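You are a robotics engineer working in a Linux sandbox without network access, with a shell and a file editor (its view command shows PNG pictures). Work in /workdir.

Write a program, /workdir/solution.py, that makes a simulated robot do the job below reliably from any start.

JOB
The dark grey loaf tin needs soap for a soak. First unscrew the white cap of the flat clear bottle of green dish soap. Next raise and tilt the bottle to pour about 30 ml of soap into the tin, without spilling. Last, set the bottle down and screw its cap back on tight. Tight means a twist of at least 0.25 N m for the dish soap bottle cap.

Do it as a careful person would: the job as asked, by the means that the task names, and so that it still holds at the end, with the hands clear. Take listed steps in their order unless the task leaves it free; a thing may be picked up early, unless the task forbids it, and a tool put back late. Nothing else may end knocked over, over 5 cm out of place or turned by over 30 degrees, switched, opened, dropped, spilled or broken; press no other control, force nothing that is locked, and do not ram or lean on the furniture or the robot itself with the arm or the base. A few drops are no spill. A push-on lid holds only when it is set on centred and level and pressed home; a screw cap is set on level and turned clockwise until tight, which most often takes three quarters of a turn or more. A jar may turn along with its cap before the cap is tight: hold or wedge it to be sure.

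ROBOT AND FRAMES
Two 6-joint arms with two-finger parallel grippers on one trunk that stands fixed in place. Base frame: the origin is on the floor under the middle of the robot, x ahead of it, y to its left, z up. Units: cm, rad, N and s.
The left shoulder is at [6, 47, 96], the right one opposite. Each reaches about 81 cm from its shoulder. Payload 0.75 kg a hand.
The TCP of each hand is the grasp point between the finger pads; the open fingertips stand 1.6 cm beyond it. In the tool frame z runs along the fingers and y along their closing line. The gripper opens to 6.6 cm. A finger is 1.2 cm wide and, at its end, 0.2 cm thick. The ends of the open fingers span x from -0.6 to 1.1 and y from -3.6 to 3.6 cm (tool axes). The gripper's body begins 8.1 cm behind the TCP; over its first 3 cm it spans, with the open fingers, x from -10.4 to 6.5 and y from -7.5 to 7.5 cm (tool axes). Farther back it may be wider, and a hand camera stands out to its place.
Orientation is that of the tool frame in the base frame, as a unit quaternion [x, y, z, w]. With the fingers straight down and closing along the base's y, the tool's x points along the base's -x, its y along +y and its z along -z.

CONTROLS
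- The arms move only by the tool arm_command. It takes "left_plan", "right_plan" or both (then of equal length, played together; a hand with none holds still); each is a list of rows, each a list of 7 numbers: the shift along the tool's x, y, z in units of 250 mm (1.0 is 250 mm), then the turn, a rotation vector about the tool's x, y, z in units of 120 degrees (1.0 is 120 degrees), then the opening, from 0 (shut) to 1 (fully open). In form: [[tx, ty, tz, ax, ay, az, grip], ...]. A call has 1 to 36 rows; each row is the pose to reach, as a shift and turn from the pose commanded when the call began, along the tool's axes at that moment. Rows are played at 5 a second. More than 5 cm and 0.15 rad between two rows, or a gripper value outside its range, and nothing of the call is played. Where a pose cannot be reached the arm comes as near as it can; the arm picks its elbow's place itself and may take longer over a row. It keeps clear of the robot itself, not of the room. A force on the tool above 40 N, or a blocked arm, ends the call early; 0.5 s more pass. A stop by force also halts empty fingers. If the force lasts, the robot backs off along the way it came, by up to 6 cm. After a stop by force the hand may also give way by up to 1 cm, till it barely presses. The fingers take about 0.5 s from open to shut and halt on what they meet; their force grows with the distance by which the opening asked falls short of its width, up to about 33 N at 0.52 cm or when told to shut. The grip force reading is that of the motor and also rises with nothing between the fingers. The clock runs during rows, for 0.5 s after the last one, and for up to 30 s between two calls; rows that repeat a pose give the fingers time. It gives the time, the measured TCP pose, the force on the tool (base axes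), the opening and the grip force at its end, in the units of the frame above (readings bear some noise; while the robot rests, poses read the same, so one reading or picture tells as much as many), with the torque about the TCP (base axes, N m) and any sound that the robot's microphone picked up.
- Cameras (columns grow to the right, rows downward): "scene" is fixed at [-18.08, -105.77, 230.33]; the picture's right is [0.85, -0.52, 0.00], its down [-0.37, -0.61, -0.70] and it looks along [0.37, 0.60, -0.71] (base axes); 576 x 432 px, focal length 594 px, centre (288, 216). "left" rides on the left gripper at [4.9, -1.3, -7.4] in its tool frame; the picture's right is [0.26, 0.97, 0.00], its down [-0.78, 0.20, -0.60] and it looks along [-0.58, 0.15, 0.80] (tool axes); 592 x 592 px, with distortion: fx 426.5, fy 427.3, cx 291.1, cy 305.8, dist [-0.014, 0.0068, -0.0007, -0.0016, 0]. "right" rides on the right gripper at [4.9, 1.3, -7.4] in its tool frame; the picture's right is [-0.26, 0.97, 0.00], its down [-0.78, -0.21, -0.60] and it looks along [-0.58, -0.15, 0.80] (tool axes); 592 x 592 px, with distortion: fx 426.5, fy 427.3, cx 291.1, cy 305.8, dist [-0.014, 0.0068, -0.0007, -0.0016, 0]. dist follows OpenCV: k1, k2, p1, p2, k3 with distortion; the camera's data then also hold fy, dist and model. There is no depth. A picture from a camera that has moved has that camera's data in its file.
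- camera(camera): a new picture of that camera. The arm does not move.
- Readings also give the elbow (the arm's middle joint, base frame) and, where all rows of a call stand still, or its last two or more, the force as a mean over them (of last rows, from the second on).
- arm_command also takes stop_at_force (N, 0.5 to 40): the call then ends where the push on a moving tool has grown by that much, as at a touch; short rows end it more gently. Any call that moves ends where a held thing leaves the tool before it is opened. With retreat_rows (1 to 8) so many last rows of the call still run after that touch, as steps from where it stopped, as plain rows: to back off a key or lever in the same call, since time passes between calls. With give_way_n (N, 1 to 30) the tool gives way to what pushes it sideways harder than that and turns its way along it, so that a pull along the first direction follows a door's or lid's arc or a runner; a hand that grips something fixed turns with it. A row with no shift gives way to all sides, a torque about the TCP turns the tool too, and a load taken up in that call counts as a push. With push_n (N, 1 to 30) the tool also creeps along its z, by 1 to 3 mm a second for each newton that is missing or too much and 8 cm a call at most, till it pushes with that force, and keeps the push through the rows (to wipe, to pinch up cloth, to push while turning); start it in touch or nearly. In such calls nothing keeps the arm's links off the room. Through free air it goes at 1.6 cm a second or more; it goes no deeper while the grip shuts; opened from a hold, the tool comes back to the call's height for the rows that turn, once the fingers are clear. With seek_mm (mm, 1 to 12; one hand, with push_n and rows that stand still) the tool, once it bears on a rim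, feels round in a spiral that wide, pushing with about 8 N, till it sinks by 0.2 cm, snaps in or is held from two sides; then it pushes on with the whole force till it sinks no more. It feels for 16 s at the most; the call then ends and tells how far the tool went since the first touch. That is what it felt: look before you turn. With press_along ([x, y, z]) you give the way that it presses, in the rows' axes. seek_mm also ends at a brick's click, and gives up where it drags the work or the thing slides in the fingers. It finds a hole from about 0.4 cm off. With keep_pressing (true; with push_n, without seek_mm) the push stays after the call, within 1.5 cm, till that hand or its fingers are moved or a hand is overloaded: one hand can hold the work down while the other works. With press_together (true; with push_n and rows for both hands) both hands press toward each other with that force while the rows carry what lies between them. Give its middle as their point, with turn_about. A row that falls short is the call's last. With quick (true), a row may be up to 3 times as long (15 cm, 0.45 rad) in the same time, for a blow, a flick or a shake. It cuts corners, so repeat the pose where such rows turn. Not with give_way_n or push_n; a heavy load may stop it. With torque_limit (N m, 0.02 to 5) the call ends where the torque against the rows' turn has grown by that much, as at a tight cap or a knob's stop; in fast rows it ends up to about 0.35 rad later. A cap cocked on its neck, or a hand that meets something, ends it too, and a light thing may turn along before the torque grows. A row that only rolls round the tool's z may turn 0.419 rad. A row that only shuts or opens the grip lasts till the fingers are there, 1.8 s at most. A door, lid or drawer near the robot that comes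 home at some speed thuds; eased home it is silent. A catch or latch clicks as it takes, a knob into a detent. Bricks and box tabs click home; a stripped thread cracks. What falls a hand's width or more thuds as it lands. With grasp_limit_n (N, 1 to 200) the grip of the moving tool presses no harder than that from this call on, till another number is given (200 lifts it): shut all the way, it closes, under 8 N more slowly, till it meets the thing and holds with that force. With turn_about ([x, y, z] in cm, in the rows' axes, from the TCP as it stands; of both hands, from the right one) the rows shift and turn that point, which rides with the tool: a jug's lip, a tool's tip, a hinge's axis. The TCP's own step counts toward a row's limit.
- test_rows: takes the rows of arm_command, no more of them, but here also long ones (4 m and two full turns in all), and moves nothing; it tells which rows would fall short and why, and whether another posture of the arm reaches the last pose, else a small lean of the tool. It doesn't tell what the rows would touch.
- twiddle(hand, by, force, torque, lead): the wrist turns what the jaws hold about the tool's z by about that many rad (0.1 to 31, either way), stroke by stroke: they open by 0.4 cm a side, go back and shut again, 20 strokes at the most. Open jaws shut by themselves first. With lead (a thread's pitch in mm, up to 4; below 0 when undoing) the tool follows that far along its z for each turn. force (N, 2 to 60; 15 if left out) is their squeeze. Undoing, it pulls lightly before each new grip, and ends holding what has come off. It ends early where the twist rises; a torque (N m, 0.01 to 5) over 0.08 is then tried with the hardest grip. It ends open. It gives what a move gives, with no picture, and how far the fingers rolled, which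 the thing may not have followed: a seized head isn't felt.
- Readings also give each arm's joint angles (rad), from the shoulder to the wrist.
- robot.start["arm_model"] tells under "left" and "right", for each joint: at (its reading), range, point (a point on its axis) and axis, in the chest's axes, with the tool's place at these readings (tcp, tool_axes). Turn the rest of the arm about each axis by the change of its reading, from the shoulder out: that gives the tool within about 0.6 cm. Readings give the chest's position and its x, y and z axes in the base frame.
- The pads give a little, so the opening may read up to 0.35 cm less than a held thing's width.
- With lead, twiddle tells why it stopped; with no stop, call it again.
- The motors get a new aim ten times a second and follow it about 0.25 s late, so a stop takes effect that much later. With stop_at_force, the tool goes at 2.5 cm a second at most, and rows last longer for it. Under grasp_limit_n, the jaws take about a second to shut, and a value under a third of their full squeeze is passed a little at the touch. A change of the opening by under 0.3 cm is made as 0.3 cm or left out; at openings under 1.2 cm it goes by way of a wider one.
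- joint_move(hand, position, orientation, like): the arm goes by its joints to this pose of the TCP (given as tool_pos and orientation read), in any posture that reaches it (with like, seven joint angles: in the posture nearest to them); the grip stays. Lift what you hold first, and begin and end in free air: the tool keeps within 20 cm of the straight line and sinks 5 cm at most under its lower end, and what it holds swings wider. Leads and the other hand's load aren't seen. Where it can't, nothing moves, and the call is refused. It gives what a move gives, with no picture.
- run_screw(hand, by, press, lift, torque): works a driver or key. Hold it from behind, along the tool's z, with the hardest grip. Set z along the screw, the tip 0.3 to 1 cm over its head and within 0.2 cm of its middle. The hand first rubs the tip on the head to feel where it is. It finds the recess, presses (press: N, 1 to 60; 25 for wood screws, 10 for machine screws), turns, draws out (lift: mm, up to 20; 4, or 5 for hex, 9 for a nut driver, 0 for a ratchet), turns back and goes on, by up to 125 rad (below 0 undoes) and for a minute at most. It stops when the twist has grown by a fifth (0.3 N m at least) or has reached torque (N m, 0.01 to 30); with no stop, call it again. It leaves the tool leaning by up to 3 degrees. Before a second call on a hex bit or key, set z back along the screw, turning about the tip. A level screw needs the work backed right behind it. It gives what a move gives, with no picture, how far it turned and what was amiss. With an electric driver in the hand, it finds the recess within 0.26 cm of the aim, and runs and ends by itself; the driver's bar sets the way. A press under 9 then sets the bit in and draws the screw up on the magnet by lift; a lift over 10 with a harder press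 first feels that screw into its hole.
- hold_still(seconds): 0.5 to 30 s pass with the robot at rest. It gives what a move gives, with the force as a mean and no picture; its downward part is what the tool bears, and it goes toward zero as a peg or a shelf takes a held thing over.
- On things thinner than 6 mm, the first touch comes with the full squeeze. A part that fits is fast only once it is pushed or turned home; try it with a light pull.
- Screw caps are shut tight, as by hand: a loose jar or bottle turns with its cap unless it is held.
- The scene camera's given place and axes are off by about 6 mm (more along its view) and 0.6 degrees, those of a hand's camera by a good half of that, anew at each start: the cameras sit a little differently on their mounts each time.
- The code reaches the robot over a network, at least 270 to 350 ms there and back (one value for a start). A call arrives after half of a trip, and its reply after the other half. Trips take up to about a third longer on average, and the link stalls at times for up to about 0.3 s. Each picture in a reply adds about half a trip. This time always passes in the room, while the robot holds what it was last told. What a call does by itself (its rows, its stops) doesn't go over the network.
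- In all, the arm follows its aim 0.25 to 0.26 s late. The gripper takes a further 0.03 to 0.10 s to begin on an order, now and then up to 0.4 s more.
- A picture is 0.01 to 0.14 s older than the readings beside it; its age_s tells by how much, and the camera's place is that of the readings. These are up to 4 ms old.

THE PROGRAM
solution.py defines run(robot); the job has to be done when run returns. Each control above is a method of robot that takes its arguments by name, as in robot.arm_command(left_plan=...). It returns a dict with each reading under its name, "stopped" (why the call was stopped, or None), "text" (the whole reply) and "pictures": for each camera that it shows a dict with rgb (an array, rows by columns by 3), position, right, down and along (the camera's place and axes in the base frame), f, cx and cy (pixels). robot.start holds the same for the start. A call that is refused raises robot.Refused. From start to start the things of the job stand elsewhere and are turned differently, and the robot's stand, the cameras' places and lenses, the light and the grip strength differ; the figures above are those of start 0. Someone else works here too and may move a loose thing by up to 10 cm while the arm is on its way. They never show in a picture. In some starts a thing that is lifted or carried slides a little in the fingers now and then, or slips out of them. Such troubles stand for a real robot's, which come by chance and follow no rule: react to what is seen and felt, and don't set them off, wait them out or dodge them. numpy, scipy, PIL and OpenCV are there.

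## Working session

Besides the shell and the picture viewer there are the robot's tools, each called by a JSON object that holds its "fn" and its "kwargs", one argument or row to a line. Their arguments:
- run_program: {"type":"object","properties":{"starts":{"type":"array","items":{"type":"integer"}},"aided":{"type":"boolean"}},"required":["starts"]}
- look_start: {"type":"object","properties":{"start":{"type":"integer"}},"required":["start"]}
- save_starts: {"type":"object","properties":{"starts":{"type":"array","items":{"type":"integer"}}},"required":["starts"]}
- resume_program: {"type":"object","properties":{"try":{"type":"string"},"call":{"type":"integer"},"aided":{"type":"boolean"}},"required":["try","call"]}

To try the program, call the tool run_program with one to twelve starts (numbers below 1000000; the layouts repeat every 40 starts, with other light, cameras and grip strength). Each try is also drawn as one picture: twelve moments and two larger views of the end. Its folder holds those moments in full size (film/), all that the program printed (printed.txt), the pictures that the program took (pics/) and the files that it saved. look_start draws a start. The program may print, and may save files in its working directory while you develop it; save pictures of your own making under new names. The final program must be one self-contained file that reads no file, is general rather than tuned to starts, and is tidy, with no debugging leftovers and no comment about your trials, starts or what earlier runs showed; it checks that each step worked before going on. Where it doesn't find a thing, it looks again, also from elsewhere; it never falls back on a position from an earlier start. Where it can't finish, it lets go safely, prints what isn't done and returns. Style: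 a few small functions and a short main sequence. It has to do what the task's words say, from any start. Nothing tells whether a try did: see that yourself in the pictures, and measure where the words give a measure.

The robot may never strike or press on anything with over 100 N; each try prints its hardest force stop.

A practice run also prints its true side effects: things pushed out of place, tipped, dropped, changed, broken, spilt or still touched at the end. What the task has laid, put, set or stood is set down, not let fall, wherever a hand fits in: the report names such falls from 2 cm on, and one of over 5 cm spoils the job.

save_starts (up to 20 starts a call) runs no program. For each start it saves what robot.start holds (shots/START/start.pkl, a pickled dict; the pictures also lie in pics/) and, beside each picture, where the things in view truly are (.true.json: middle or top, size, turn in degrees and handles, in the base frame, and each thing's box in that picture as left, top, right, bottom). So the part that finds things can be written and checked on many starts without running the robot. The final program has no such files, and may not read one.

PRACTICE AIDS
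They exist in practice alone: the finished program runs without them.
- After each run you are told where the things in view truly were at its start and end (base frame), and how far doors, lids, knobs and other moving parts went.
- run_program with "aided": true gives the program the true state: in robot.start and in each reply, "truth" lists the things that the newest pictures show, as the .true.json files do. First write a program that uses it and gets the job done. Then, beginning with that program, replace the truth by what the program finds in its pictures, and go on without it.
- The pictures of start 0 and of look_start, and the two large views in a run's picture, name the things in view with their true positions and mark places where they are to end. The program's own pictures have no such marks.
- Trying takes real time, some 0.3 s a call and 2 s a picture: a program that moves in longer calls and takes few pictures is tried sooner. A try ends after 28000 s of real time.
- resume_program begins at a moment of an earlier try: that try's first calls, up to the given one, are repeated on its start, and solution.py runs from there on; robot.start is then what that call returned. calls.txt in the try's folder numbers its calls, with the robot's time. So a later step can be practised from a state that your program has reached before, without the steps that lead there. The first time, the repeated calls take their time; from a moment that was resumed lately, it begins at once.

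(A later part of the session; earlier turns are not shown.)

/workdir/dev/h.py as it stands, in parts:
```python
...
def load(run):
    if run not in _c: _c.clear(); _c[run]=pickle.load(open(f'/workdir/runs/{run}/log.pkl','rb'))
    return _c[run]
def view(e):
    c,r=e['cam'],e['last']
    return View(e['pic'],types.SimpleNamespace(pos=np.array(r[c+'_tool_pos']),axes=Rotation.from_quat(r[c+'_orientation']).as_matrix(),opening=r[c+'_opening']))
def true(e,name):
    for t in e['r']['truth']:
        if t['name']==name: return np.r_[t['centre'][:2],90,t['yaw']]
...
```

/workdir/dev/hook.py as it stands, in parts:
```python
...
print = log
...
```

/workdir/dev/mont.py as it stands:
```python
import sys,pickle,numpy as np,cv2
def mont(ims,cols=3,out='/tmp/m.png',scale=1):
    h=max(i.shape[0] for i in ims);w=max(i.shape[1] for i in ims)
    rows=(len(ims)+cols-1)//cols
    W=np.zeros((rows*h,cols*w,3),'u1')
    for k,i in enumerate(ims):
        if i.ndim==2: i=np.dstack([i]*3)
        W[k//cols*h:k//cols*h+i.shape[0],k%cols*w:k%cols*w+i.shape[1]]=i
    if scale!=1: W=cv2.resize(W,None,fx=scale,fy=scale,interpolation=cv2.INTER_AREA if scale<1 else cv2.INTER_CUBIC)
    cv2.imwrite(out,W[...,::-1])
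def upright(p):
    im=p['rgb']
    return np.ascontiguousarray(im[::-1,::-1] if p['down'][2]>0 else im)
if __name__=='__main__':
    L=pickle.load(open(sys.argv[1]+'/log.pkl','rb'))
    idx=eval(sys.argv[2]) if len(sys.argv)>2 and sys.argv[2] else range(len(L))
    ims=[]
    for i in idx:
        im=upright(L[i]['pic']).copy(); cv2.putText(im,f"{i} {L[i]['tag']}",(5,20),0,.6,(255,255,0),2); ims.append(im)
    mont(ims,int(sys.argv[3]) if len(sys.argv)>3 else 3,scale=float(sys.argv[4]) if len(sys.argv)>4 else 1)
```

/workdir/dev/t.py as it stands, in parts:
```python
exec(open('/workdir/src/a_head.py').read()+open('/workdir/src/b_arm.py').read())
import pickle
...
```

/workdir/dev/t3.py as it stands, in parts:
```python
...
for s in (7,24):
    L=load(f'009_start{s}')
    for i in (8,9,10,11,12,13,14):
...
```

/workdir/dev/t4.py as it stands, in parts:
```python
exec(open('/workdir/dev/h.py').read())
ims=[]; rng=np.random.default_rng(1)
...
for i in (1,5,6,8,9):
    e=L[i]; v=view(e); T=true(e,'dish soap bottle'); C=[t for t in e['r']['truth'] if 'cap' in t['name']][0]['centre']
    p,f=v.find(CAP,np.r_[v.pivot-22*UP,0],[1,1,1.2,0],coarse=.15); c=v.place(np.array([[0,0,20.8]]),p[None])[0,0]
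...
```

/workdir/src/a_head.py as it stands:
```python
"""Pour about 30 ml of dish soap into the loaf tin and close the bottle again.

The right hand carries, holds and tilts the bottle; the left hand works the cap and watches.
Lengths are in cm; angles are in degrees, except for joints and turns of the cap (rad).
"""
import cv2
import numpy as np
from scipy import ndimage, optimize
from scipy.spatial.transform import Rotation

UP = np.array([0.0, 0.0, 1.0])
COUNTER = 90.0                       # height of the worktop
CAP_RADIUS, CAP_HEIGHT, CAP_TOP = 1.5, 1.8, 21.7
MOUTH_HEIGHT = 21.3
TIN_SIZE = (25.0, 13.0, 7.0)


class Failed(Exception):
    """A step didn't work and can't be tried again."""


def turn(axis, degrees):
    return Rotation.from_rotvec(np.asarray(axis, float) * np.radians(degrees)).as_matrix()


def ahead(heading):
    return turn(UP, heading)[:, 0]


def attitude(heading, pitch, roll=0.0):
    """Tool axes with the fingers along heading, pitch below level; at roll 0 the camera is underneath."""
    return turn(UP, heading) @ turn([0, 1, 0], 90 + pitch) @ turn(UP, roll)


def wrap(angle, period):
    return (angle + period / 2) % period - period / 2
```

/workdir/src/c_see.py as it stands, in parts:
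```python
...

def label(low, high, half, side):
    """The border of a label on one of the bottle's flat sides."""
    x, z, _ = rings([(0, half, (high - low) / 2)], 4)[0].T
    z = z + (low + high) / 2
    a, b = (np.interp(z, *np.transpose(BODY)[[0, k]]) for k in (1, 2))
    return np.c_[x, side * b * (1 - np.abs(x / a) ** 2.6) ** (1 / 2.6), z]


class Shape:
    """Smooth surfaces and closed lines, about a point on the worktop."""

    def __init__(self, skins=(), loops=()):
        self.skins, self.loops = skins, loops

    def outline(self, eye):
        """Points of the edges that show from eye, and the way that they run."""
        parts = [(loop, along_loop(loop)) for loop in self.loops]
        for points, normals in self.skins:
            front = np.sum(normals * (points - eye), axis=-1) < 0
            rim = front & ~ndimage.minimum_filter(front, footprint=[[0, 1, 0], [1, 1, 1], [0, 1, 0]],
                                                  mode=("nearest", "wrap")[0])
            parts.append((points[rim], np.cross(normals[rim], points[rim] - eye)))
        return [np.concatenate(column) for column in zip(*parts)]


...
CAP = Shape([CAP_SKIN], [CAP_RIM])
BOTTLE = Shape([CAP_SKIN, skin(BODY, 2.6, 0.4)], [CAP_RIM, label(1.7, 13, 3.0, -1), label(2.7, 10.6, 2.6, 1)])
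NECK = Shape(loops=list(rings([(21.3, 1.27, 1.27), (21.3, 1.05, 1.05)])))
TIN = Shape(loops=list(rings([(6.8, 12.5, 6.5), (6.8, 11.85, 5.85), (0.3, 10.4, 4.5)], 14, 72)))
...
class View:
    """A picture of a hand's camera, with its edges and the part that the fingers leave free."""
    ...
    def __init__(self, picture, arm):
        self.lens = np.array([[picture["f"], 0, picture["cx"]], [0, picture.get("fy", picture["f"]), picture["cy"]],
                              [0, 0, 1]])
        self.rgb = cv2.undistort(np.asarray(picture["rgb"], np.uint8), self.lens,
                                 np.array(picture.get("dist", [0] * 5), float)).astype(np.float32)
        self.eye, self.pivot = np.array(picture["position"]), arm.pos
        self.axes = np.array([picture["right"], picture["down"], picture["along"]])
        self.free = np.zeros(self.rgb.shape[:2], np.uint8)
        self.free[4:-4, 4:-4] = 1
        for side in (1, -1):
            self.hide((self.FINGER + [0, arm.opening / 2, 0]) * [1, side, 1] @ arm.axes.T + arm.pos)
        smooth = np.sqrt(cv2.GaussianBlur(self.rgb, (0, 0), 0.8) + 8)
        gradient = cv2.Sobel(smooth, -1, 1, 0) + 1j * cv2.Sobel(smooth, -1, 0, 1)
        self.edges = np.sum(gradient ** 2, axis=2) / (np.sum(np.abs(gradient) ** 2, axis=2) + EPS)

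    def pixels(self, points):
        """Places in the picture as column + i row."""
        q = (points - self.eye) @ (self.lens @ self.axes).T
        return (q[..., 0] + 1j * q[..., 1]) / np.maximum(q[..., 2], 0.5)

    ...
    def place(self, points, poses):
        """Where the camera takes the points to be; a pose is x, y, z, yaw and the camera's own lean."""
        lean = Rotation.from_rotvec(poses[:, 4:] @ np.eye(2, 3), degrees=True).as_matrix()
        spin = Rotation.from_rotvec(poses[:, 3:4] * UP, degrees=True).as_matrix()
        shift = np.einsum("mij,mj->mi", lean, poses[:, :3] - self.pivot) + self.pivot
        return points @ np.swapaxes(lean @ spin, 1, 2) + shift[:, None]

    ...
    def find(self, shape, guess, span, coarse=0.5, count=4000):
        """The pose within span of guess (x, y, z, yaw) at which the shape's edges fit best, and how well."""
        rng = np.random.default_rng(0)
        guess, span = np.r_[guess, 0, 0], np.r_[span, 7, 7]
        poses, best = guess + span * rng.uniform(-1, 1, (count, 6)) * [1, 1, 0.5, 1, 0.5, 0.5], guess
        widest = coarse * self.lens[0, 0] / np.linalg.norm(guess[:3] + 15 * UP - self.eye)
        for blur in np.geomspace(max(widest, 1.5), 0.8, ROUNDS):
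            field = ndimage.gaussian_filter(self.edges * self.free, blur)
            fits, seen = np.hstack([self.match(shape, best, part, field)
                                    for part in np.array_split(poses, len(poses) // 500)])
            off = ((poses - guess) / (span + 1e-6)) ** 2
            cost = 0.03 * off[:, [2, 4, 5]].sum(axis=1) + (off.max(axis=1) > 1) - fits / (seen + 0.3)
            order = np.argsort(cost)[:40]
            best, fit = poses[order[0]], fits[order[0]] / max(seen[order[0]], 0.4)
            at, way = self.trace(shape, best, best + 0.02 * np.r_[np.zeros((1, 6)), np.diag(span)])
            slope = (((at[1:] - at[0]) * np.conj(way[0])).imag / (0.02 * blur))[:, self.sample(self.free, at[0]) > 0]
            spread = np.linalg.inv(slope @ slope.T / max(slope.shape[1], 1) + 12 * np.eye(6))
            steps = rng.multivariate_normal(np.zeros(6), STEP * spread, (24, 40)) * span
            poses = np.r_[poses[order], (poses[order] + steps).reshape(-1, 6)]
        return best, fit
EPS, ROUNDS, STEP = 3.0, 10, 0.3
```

View /tmp/m.png

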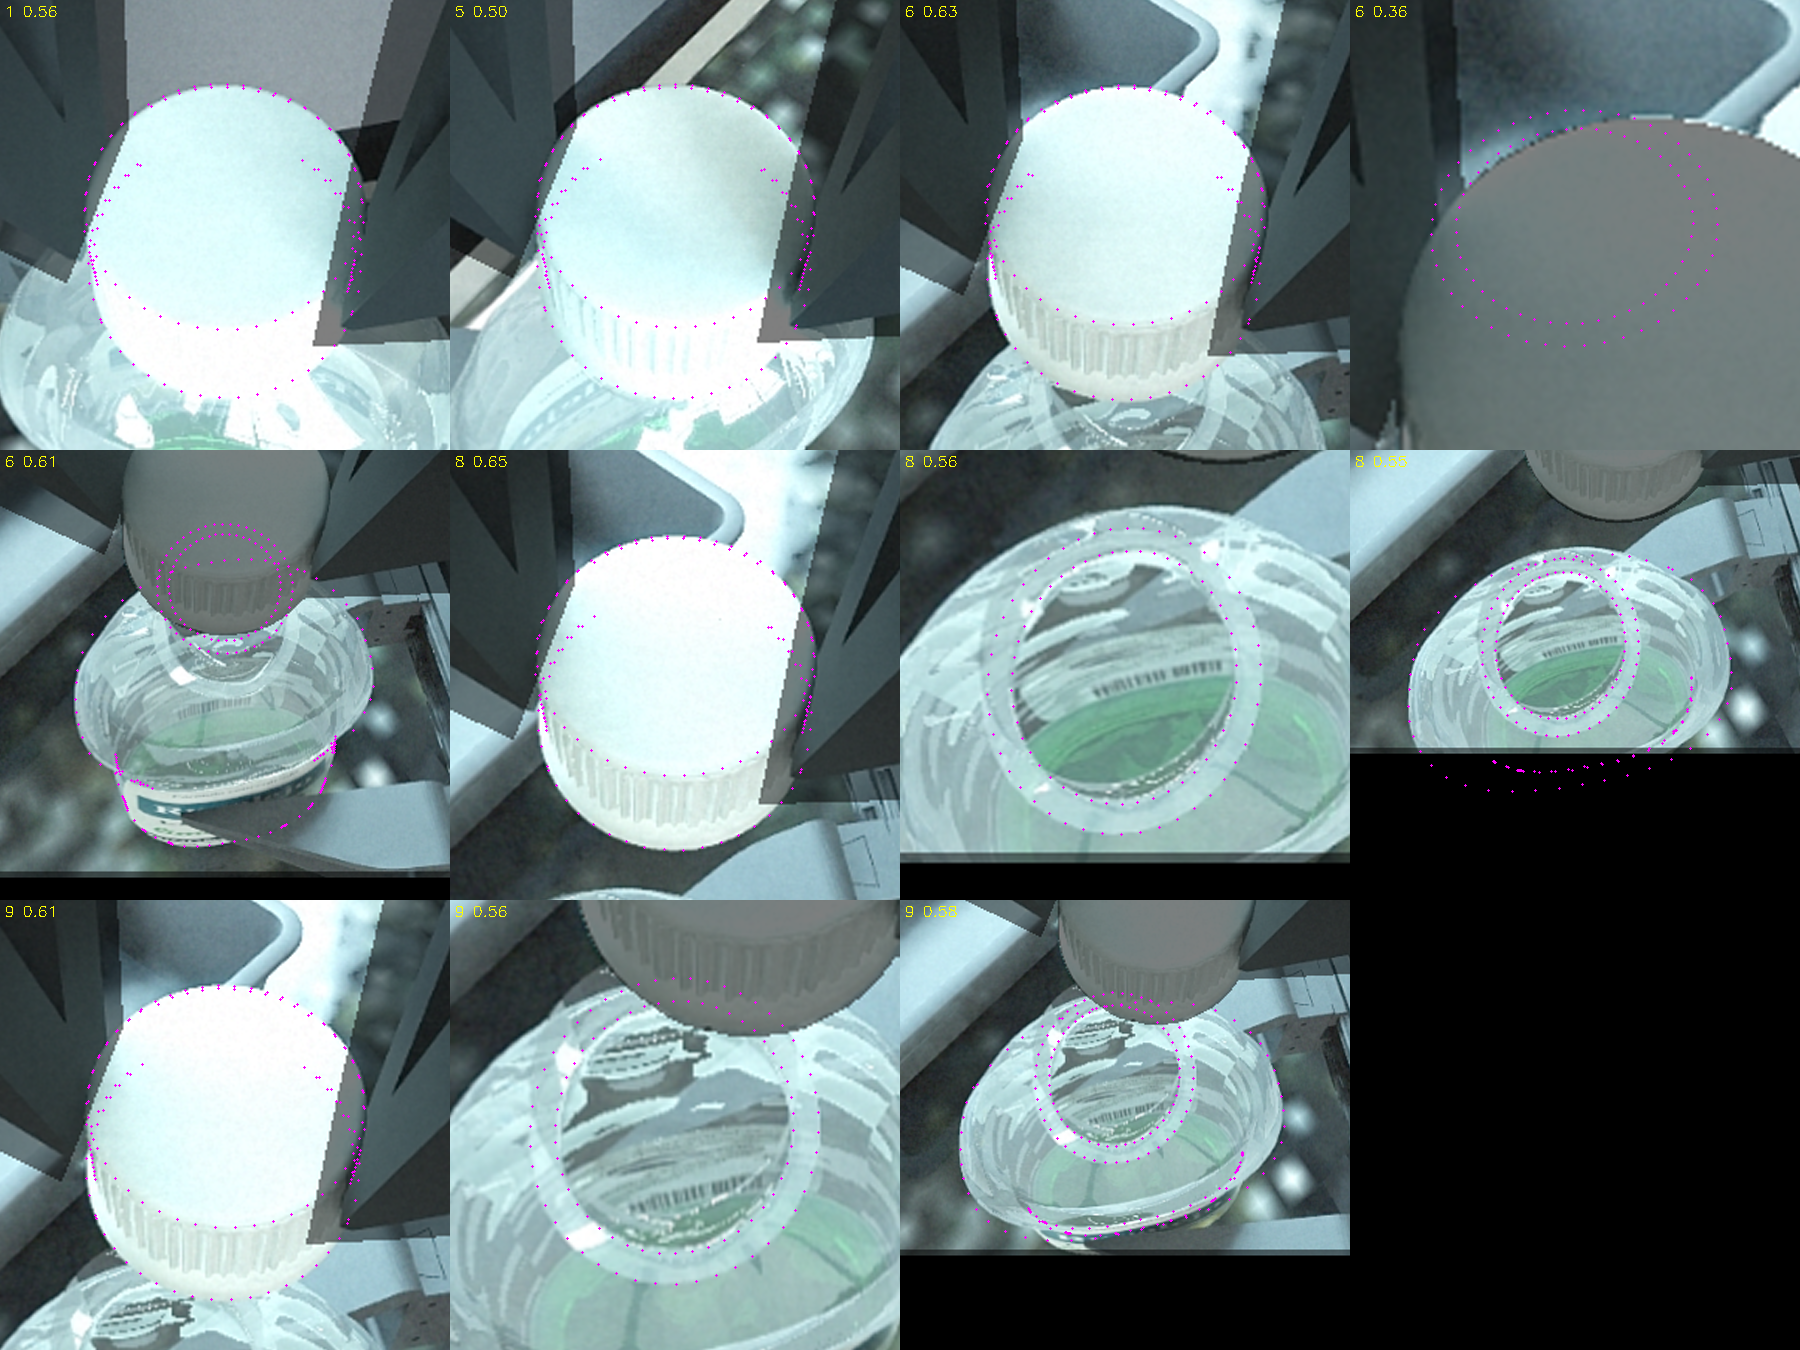

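```bash
cd /workdir && python3 - <<'E'
import pickle
s=pickle.load(open('shots/0/start.pkl','rb'))
m=s['arm_model']['right']
for k,v in m.items():
    if isinstance(v,list) and isinstance(v[0],dict):
        for j in v: print(j)
    else: print(k,v)
E
grep -h "r go\|r swing\|r fingers" runs/009_start13/out.txt | cut -c1-330
```

```text
at [0.00035, -0.33615, 0.0, 1.58354, 0.00087, 1.90031, -0.00367]
range [[-3.05433, 3.05433], [-1.81514, 1.22173], [0.0, 0.0], [0.03491, 3.10669], [-3.05433, 3.05433], [-1.8326, 2.19911], [-3.05433, 3.05433]]
point [[6.0, -47.0, -4.81], [6.0, -47.0, 0.0], [6.0, -47.0, 0.0], [1.73, -47.0, 30.29], [20.69, -46.99, 36.64], [30.17, -46.99, 39.82], [30.11, -46.98, 29.35]]
axis [[0.0, 0.0, 1.0], [-0.0004, 1.0, 0.0], [0.0, 0.0, 0.0], [-0.0004, 1.0, 0.0], [0.9482, 0.0004, 0.3178], [-0.0007, 1.0, 0.0008], [-0.0062, 0.0008, -1.0]]
slides [False, False, False, False, False, False, False]
tcp [30.06, -46.97, 19.85]
tool_axes [[-1.0, -0.0034, 0.0054], [-0.0034, 1.0, 0.0008], [-0.0054, 0.0008, -1.0]]
3 6s r swing [ 36.58 -25.7  133.72] o6.6 q[ 0.61 -0.19  1.02  0.    1.46  2.87] F[ 9.  8. 19.] Mz-0.01 B[66.8, -20.9, 100.7] y102 t0 C[66.8, -20.9, 110.8] y102 t0  
5 10s r swing [ 54.91 -26.02 112.18] o6.6 q[ 0.41  0.02  2.02  0.01 -0.47 -0.  ] F[3. 1. 7.] Mz0.02 B[66.8, -20.9, 100.7] y102 t0 C[66.8, -20.9, 110.8] y102 t0  
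7 12s r go [ 61.24 -23.45 110.72] o6.6 q[ 0.41  0.24  1.77  0.02 -0.43 -0.01] F[-14.  -7.  -3.] Mz0.02 B[66.8, -20.9, 100.7] y102 t0 C[66.8, -20.9, 110.8] y102 t0  
9 14s r go [ 66.96 -20.94 110.45] o6.6 q[ 0.41  0.44  1.48  0.   -0.35 -0.  ] F[-18.  -8.  -4.] Mz0.01 B[66.8, -20.9, 100.7] y102 t0 C[66.8, -20.9, 110.8] y102 t0  
10 16s r go [ 66.95 -20.93 110.14] o6.6 q[ 0.4   0.44  1.48 -0.01 -0.34  0.01] F[20.  9. -1.] Mz-0.04 B[66.8, -20.9, 100.7] y102 t0 C[66.8, -20.9, 110.8] y102 t0  
11 17s r go [ 66.86 -20.85 110.32] o6.6 q[ 0.41  0.44  1.48  0.   -0.34 -0.  ] F[20.  8.  0.] Mz0.05 B[66.8, -20.9, 100.7] y102 t0 C[66.8, -20.9, 110.8] y102 t0  
13 19s r fingers [ 66.79 -20.72 110.38] o2.91 q[ 0.41  0.43  1.48 -0.02 -0.34  0.01] F[12.  6.  1.] Mz-0.04 B[66.7, -20.6, 100.8] y102 t2 C[66.5, -20.3, 110.9] y102 t2  
14 20s r go [ 66.86 -20.81 113.82] o3.02 q[ 0.41  0.4   1.42 -0.   -0.25  0.  ] F[-2. -1. -8.] Mz0.0 B[66.9, -20.5, 101.2] y102 t0 C[66.9, -20.5, 111.3] y102 t0  
15 22s r go [ 66.63 -20.96 114.91] o0.0 q[ 0.41  0.39  1.42  0.   -0.25  0.  ] F[-2. -2. -2.] Mz0.03 B[66.9, -20.5, 100.7] y102 t0 C[66.9, -20.5, 110.8] y102 t0 stopped in row 1 (right hand): the held thing left the tool; the commanded pose is now the measured one stopped in row 1 (right hand): the held thing left the tool; the 
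```

```bash
cd /workdir && cat > src/b_arm.py <<'E'


# ---------------------------------------------------------------- arms

class Arm:
    """One arm: its kinematics, its last readings, and moves that make up for joint friction."""
    UPPER, FORE, HAND, CRANK = 30.59, 29.99, 19.97, 0.196

    def __init__(self, robot, name):
        self.robot, self.name = robot, name
        self.side = 1 if name == "right" else -1
        self.shoulder = np.array([6.0, -47.0 * self.side, 96.0])
        self.lag = np.radians([[-0.15, 0.1, 0, -0.1, 0, -0.2, 0], [0.2, 2.2, 0, 1.0, 0, 0.4, 0]])
        self.way = np.zeros(7, int)          # row of self.lag that holds for each joint
        self.grip = 1.0
        self.read(robot.start)
        self.aim = (self.pos, self.axes)

    def read(self, reply):
        self.pos = np.array(reply[self.name + "_tool_pos"])
        self.axes = Rotation.from_quat(reply[self.name + "_orientation"]).as_matrix()
        self.joints = np.array(reply[self.name + "_joint angles"])
        self.opening = reply[self.name + "_opening"]
        return reply

    def facing(self, point):
        return np.degrees(np.arctan2(point[1] - self.shoulder[1], point[0] - self.shoulder[0]))

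    def stretch(self, pos, axes):
        """Distance of the wrist from the shoulder as a share of the most there is."""
        return np.linalg.norm(pos - self.HAND * axes[:, 2] - self.shoulder) / (self.UPPER + self.FORE)

    def pose_of(self, q):
        pan, upper, fore = self.side * q[0], q[1] + self.CRANK, q[1] + q[3]
        axes = (Rotation.from_euler("ZY", [pan, fore])
                * Rotation.from_euler("ZYZ", [self.side * q[4], q[5], self.side * q[6]])).as_matrix()
        out = self.UPPER * np.sin(upper) + self.FORE * np.sin(fore)
        high = self.UPPER * np.cos(upper) + self.FORE * np.cos(fore)
        return self.shoulder + [out * np.cos(pan), out * np.sin(pan), high] + self.HAND * axes[:, 2], axes

    def joints_for(self, pos, axes):
        if self.stretch(pos, axes) > 0.999:
            raise Failed(f"the {self.name} arm can't reach {np.round(pos)}")
        wrist = pos - self.HAND * axes[:, 2] - self.shoulder
        a, b, d = self.UPPER, self.FORE, np.linalg.norm(wrist)
        pan, lean = np.arctan2(wrist[1], wrist[0]), np.arccos(wrist[2] / d)
        upper = lean - np.arccos((a * a + d * d - b * b) / (2 * a * d)) - self.CRANK
        fore = lean + np.arccos((b * b + d * d - a * a) / (2 * b * d))
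        m = Rotation.from_euler("ZY", [pan, fore]).as_matrix().T @ axes
        twist, bend = np.arctan2(m[1, 2], m[0, 2]), np.arccos(np.clip(m[2, 2], -1, 1))
        roll = np.arctan2(m[1, 0] - m[0, 1], m[0, 0] + m[1, 1]) - twist
        options = [np.array([self.side * pan, upper, 0, fore - upper, self.side * wrap(twist + flip, 2 * np.pi),
                             sign * bend, self.side * wrap(roll - flip, 2 * np.pi)])
                   for flip, sign in ((0, 1), (np.pi, -1))]
        return min(options, key=lambda q: abs(q[4] - self.joints[4] / 2))

    def send(self, poses, **options):
        """Play poses as they are; returns why the arm stopped early, or None."""
        while poses:
            (pos, axes), rows = self.aim, []
            for p, r in poses[:36]:
                spin = Rotation.from_matrix(axes.T @ r).as_rotvec(degrees=True)
                if np.linalg.norm(spin) > 170:
                    break
                rows.append([*(axes.T @ (p - pos) / 25), *spin / 120, self.grip])
            reply = self.read(self.robot.arm_command(**{self.name + "_plan": np.array(rows).tolist()}, **options))
            if reply["stopped"]:
                self.aim = (self.pos, self.axes)
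                return reply["stopped"]
            self.aim, poses = poses[len(rows) - 1], poses[len(rows):]
        return None

    def drive(self, goal, step=4.0):
        """Go by the joints, asking for as much more as friction will hold each of them back."""
        self.way = np.where(np.abs(goal - self.joints) > 0.0015, goal < self.joints, self.way)
        start, end = self.joints_for(*self.aim), goal - self.lag[self.way, range(7)]
        first = self.joints - self.lag[self.way, range(7)]
        length = np.linalg.norm(self.pose_of(end)[0] - self.pose_of(first)[0])
        count = int(1.6 * max(length / step, np.abs(end - first).max() / 0.13)) + 2
        poses = [self.aim]
        for share in 0.5 - 0.5 * np.cos(np.linspace(0, np.pi, count + 1)[1:]):
            poses += between(poses[-1], self.pose_of(first + share * (end - first)))
        stopped = self.send(poses[1:])
        if stopped:
            raise (Slipped if "left the tool" in stopped else Failed)(f"the {self.name} arm was stopped: {stopped}")
        return end

    def go(self, pos, axes=None, within=0.6, step=4.0):
        """Move through free air, and again while the readings are too far off."""
        goal = self.joints_for(np.asarray(pos, float), self.axes if axes is None else axes)
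        for _ in range(4):
            for_real = np.abs(goal - self.joints) > 0.0015
            asked = self.drive(goal, step)
            for j in (0, 1, 3, 5):
                if for_real[j]:
                    self.lag[self.way[j], j] = np.clip(self.joints[j] - asked[j], -0.1, 0.1)
            if np.linalg.norm(self.pos - self.pose_of(goal)[0]) < within:
                break

    def roll(self, angle, rise=0.0, rate=0.35, **options):
        """Turn the wrist about the fingers (rad, clockwise seen from the wrist)."""
        pos, axes = self.aim
        return self.send([(pos + rise * s * UP, axes @ turn(UP, np.degrees(angle * s)))
                          for s in np.linspace(0, 1, int(abs(angle) / rate) + 2)[1:]], **options)

    def fingers(self, grip):
        self.grip = grip
        self.send([self.aim] * 2)
        return self.opening

    def lower(self, pos, axes, most):
        """Sink from pos in small steps until the tool, or what it holds, bears on something."""
        for drop in np.arange(0.35, most, 0.35):
            height = self.pos[2]
            self.drive(self.joints_for(pos - drop * UP, axes))
            if height - self.pos[2] < 0.12 and self.pos[2] - (pos[2] - drop) > 0.5:
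                return True
        return False

    def look(self):
        return View(self.robot.camera(camera=self.name)["pictures"][self.name], self)


def between(start, end):
    """Poses on the straight way to end, each within a row's reach of the one before."""
    shift, spin = end[0] - start[0], Rotation.from_matrix(end[1] @ start[1].T)
    count = int(max(np.linalg.norm(shift) / 4.8, spin.magnitude() / 0.145)) + 1
    return [(start[0] + shift * s, (spin ** s).as_matrix() @ start[1]) for s in np.arange(1, count + 1) / count]
E
python3 - <<'E'
s=open('/workdir/src/b_arm.py').read()
s=s.replace("start, end = self.joints_for(*self.aim), goal - self.lag[self.way, range(7)]\n        first = self.joints - self.lag[self.way, range(7)]","first, end = np.array([self.joints, goal]) - self.lag[self.way, range(7)]")
open('/workdir/src/b_arm.py','w').write(s)
s=open('/workdir/src/a_head.py').read()
if 'Slipped' not in s:
    s=s.replace('''def turn(axis''','''class Slipped(Failed):
    """A hand has lost what it held."""


def turn(axis''',1)
open('/workdir/src/a_head.py','w').write(s)
E
cat > dev/t5.py <<'E'
exec(open('/workdir/dev/h.py').read())
from scipy.optimize import minimize
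sys.path.insert(0,'/workdir')
def tin(a=12.5,b=6.5,w=.65,h=6.8,fa=10.4,fb=4.5,fh=.3,r=1.2):
    return a,b,w,h,fa,fb,fh,r
def oblong(h,a,b,r,n=14):
    q=[np.c_[np.full(n//2,a),np.linspace(0,b-r,n//2+1)[:-1]+(b-r)/n],np.c_[a-r+r*np.cos([.5,1.07]),b-r+r*np.sin([.5,1.07])],np.c_[np.linspace(a-r,0,n+1)[:-1]-(a-r)/n/2,np.full(n,b)]]
    q=np.concatenate(q); q=np.r_[q,q[::-1]*[-1,1]]; q=np.r_[q,-q]; return np.c_[q,np.full(len(q),h)]
ims=[]
for s,i in ((24,0),(39,0),(3,0),(13,1),(39,1)):
    L=load(f'009_start{s}'); e=L[i]; v=view(e); T=true(L[1],'loaf tin')
    sh=Shape(loops=[oblong(6.75,12.5,6.5,1.3)])
    p,f=v.find(sh,T,[4,4,1.5,8],coarse=.3); print(s,f,p[:4]-T,p[4:])
    row=[]
    for h in (6.75,.2):
        X,Y=np.meshgrid(np.arange(-14,14,1/32),np.arange(-8,8,1/32)); at=v.pixels(v.place(np.c_[X.ravel(),Y.ravel(),np.full(X.size,h)],p[None])[0]).reshape(X.shape)
        im=cv2.remap(v.rgb,at.real.astype('f4'),at.imag.astype('f4'),cv2.INTER_CUBIC).clip(0,255); im=(255*(im/255)**.7).astype('u1')
        for x in range(-14,14):
            for y in range(-8,8): cv2.circle(im,((x+14)*32,(y+8)*32),1+(x%5==0 and y%5==0),(255,0,0),-1)
        ims.append(im)
mont(ims[:8],2)
E
python3 dev/t5.py
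```

```text
24 0.9056613114269622 [ 2.18  1.32 -1.   -1.52] [-1.19  2.75]
39 0.9054240917386894 [ 3.57 -0.41 -0.96  1.96] [-0.97  6.65]
3 0.8448362248682528 [ 2.22  0.66 -0.09  0.02] [-0.65  2.47]
13 0.9469291647677754 [ 0.61  0.3  -0.59  0.97] [-2.69  2.49]
39 0.9400240113968263 [ 2.8   0.48 -0.25 -2.05] [ 0.07 -0.27]
```

View /tmp/m.png

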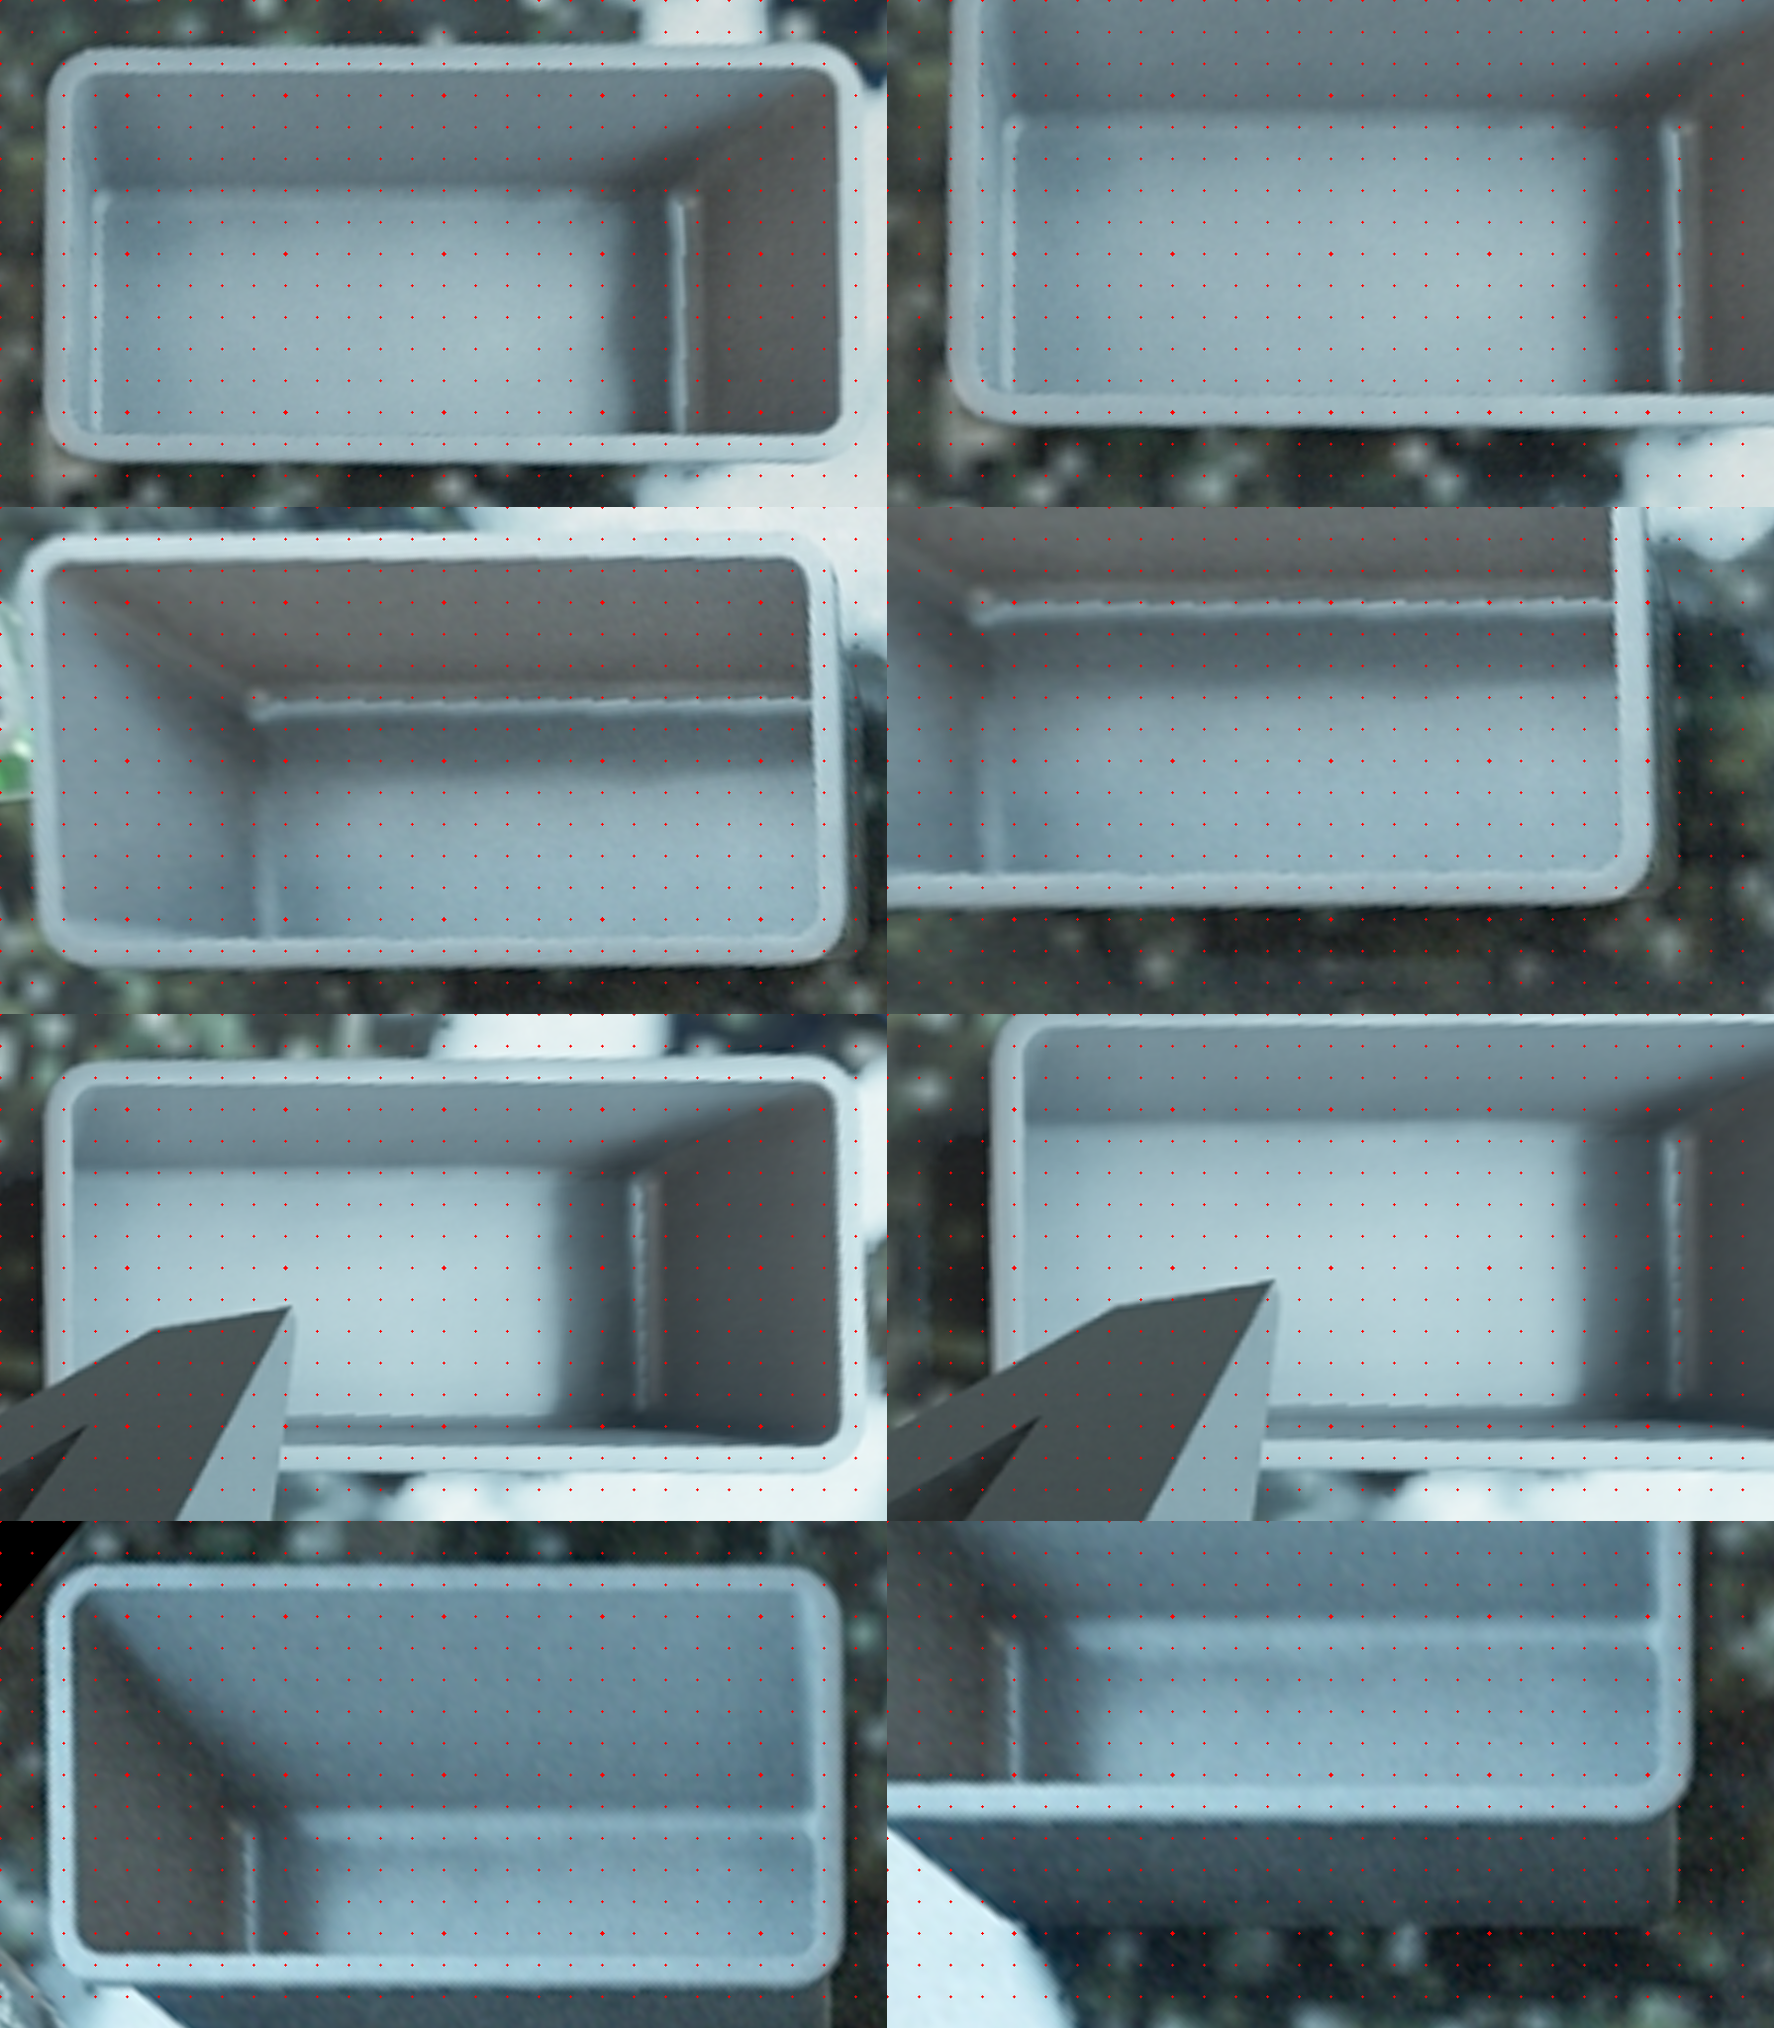

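```bash
cd /workdir && python3 - <<'E'
s=open('src/c_see.py').read()
s=s.replace('''        self.edges = np.sum(gradient ** 2, axis=2) / (np.sum(np.abs(gradient) ** 2, axis=2) + EPS)
''','''        power = np.sum(np.abs(gradient) ** 2, axis=2)
        self.edges = np.sum(gradient ** 2, axis=2) / (ndimage.maximum_filter(power, MAXF) + EPS)
''')
s=s.replace("EPS, ROUNDS, STEP = 3.0, 10, 0.3","EPS, ROUNDS, STEP, MAXF, FINE = 3.0, 12, 0.3, 5, 0.6").replace("1.5), 0.8, ROUNDS)","1.5), FINE, ROUNDS)")
s=s.replace('''def label(low''','''def oblong(height, a, b, corner):
    """A level rectangle with round corners, as evenly spaced points."""
    t = np.linspace(0, 2 * np.pi, 41) + 1e-3
    way = np.c_[np.cos(t), np.sin(t)]
    line = np.sign(way) * [a - corner, b - corner] + corner * way
    run = np.r_[0, np.cumsum(np.linalg.norm(np.diff(line, axis=0), axis=1))]
    return np.c_[np.transpose([np.interp(np.arange(0, run[-1], 0.8), run, c) for c in line.T]),
                 np.full(len(np.arange(0, run[-1], 0.8)), height)]


def label(low''')
s=s.replace('''    def __init__(self, skins=(), loops=()):
        self.skins, self.loops = skins, loops
''','''    def __init__(self, skins=(), loops=(), hidden=None):
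        self.skins, self.loops, self.hidden = skins, loops, hidden
''')
s=s.replace('''        return [np.concatenate(column) for column in zip(*parts)]
''','''        points, ways = (np.concatenate(column) for column in zip(*parts))
        shown = ~self.hidden(points, eye) if self.hidden else np.ones(len(points), bool)
        return points[shown], ways[shown]


def crossing(points, eye, height):
    """Where the sight lines to the points pass through a height."""
    return (eye + (points - eye) * ((eye[2] - height) / (eye[2] - points[..., 2:])))[..., :2]


def behind_rim(points, eye):
    return (points[..., 2] < 6) & np.any(np.abs(crossing(points, eye, 6.7)) > [11.6, 5.6], axis=-1)


def behind_cap(points, eye):
    return (points[:, 2] < 19.5) & (np.min([np.linalg.norm(crossing(points, eye, h), axis=1) for h in (20, 21.6)], 0) < 1.5)
''')
s=s.replace("label(2.7, 10.6, 2.6, 1)])","label(2.7, 10.6, 2.6, 1)], behind_cap)")
import re
s=re.sub(r"TIN = Shape.*\n","TIN = Shape([], [oblong(6.65, 12.5, 6.5, 1.6), oblong(6.65, 11.7, 5.7, 0.9), oblong(0.3, 10.5, 4.5, 0.5)], behind_rim)\n",s)
s=s.replace(''',
                                                  mode=("nearest", "wrap")[0])''',', mode="nearest")')
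open('src/c_see.py','w').write(s)
E
cat > dev/t6.py <<'E'
exec(open('/workdir/dev/h.py').read())
D={s:load(f'009_start{s}')[:2] for s in (3,7,13,17,24,39)}
for EPS,MAXF in ((3,1),(3,5),(1,5),(10,5),(3,7)):
    print('---',EPS,MAXF); o='';o2=''
    for s,L in D.items():
        T=true(L[1],'loaf tin'); v=view(L[0]); p,f=v.find(TIN,[57,14,90,0],[20,25,1.5,100],coarse=.8,count=30000); d=p[:4]-T; d[3]=wrap(d[3],180); o+=f' {f:.2f}{d.round(1)}'
        v=view(L[1]); T=true(L[1],'dish soap bottle'); R=[v.find(BOTTLE,[58,-10,90,y],[22,25,1.5,30],coarse=.3,count=10000) for y in range(0,360,45)]
        good=[(f,p) for p,f in R if np.linalg.norm(p[:2]-T[:2])<4]; bad=[f for p,f in R if np.linalg.norm(p[:2]-T[:2])>=4]+[v.find(BOTTLE,[T[0],T[1]+k,90,y],[15,7,1.5,30],coarse=.3,count=4000)[1] for k in (-15,15) for y in (0,90)]
        f,p=max(good,key=lambda g:g[0]) if good else (0,np.zeros(6)); d=p[:4]-T; d[3]=wrap(d[3],180); o2+=f' {f:.2f}/{max(bad):.2f}{d.round(1)}'
    print(o); print(o2)
E
python3 dev/t6.py | tr -s ' '
```

```text
--- 3 1
 0.83[ 0.8 -0.3 -0.2 0.3] 0.79[ 2. 0. 0.1 -1.6] 0.85[-0.5 -0.6 -0.2 -1.3] 0.87[-0.2 -0.3 -0.2 -1.1] 0.80[ 1. 0.4 -0.1 -0.8] 0.82[ 1.3 -0.2 -0.5 2.1]
 0.66/0.59[ 0.2 -1.3 -0.5 -2.8] 0.65/0.51[-1.2 -1.2 0.3 -1.2] 0.67/0.55[-1.2 -0.5 -0.8 -0.2] 0.62/0.40[-1.4 -0.4 0. 2.5] 0.65/0.56[-1.9 -0.5 -0.1 -0.8] 0.60/0.38[ 1.1 -0.5 0.7 -2.8]
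--- 3 5
 0.60[ 0.7 0. -0.3 0.1] 0.49[ 1.2 0.5 0. -1.3] 0.60[-0.7 -0.7 -0. -1.2] 0.68[-0.1 -0.6 -0.1 -1.3] 0.56[ 1. 0.7 -0.1 -1.1] 0.55[ 1. 0.3 -0.9 1.7]
 0.38/0.35[-1.7 -1.7 -1.1 -2.4] 0.38/0.25[-2. -2. 0.9 -3.1] 0.40/0.27[-1.8 -0.4 -0.6 -5.4] 0.34/0.19[-1.4 -0.3 0.1 1.7] 0.37/0.31[-2.3 -1. 0.3 -0. ] 0.34/0.34[-2.1 -1.1 0.4 -1.6]
--- 1 5
 0.61[ 0.6 -0.1 -0.3 0.3] 0.52[-0.6 -2.2 -0.6 -0.7] 0.62[-0.5 -0.8 0.3 -1.5] 0.68[ 0.2 -0.5 0.2 -1.7] 0.58[ 0.5 0.2 -0.1 -0.9] 0.55[ 0.6 -0.2 -0.5 1.9]
 0.38/0.34[-2.1 -1.8 -0.8 -0.4] 0.38/0.29[-1.8 -1.5 1. -0.7] 0.39/0.34[-1.6 -0.3 -0.6 -5.1] 0.35/0.25[-1.7 -0.5 0.1 2.1] 0.38/0.33[-2.4 -1. 0.3 1.3] 0.36/0.36[-2. -1. 0.4 2.3]
--- 10 5
 0.57[ 0.5 -0.1 -0.4 0.2] 0.45[ 0.7 -0.2 0.1 -1.2] 0.57[-0.9 -0.8 -0. -1.1] 0.63[-0. -0.5 -0. -1.6] 0.51[ 0.6 0.4 -0. -0.8] 0.51[ 1.2 -0. -0.5 2.1]
 0.35/0.34[-1.2 -1.8 -0.4 -1.5] 0.36/0.23[-1.8 -1.6 0.7 -0.7] 0.38/0.28[-1.6 -0.3 -0.5 -4.3] 0.33/0.17[-1.6 -0.5 0.1 2.6] 0.36/0.30[-2.2 -0.8 0.1 3.4] 0.31/0.29[-0.7 -0.3 0.6 1.8]
--- 3 7
 0.58[ 0.3 0.2 -0.7 0.5] 0.45[ 0.8 1.1 0. -1.4] 0.57[-0.7 -0.6 0.2 -1. ] 0.66[-0. -0.2 -0. -1.3] 0.53[ 0.2 0.5 -0.3 -0.7] 0.49[ 1.2 0. -0.5 1.9]
 0.34/0.28[-2.2 -1.8 -0.8 -2.3] 0.35/0.28[-2.2 -2.1 1. -3.2] 0.36/0.27[-2.4 -0.5 -0.5 -7.6] 0.30/0.22[-1.5 -0.4 0.1 0.7] 0.34/0.28[-2.2 -0.7 0.1 1.6] 0.31/0.29[-0.7 -0.3 0.8 1. ]
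```

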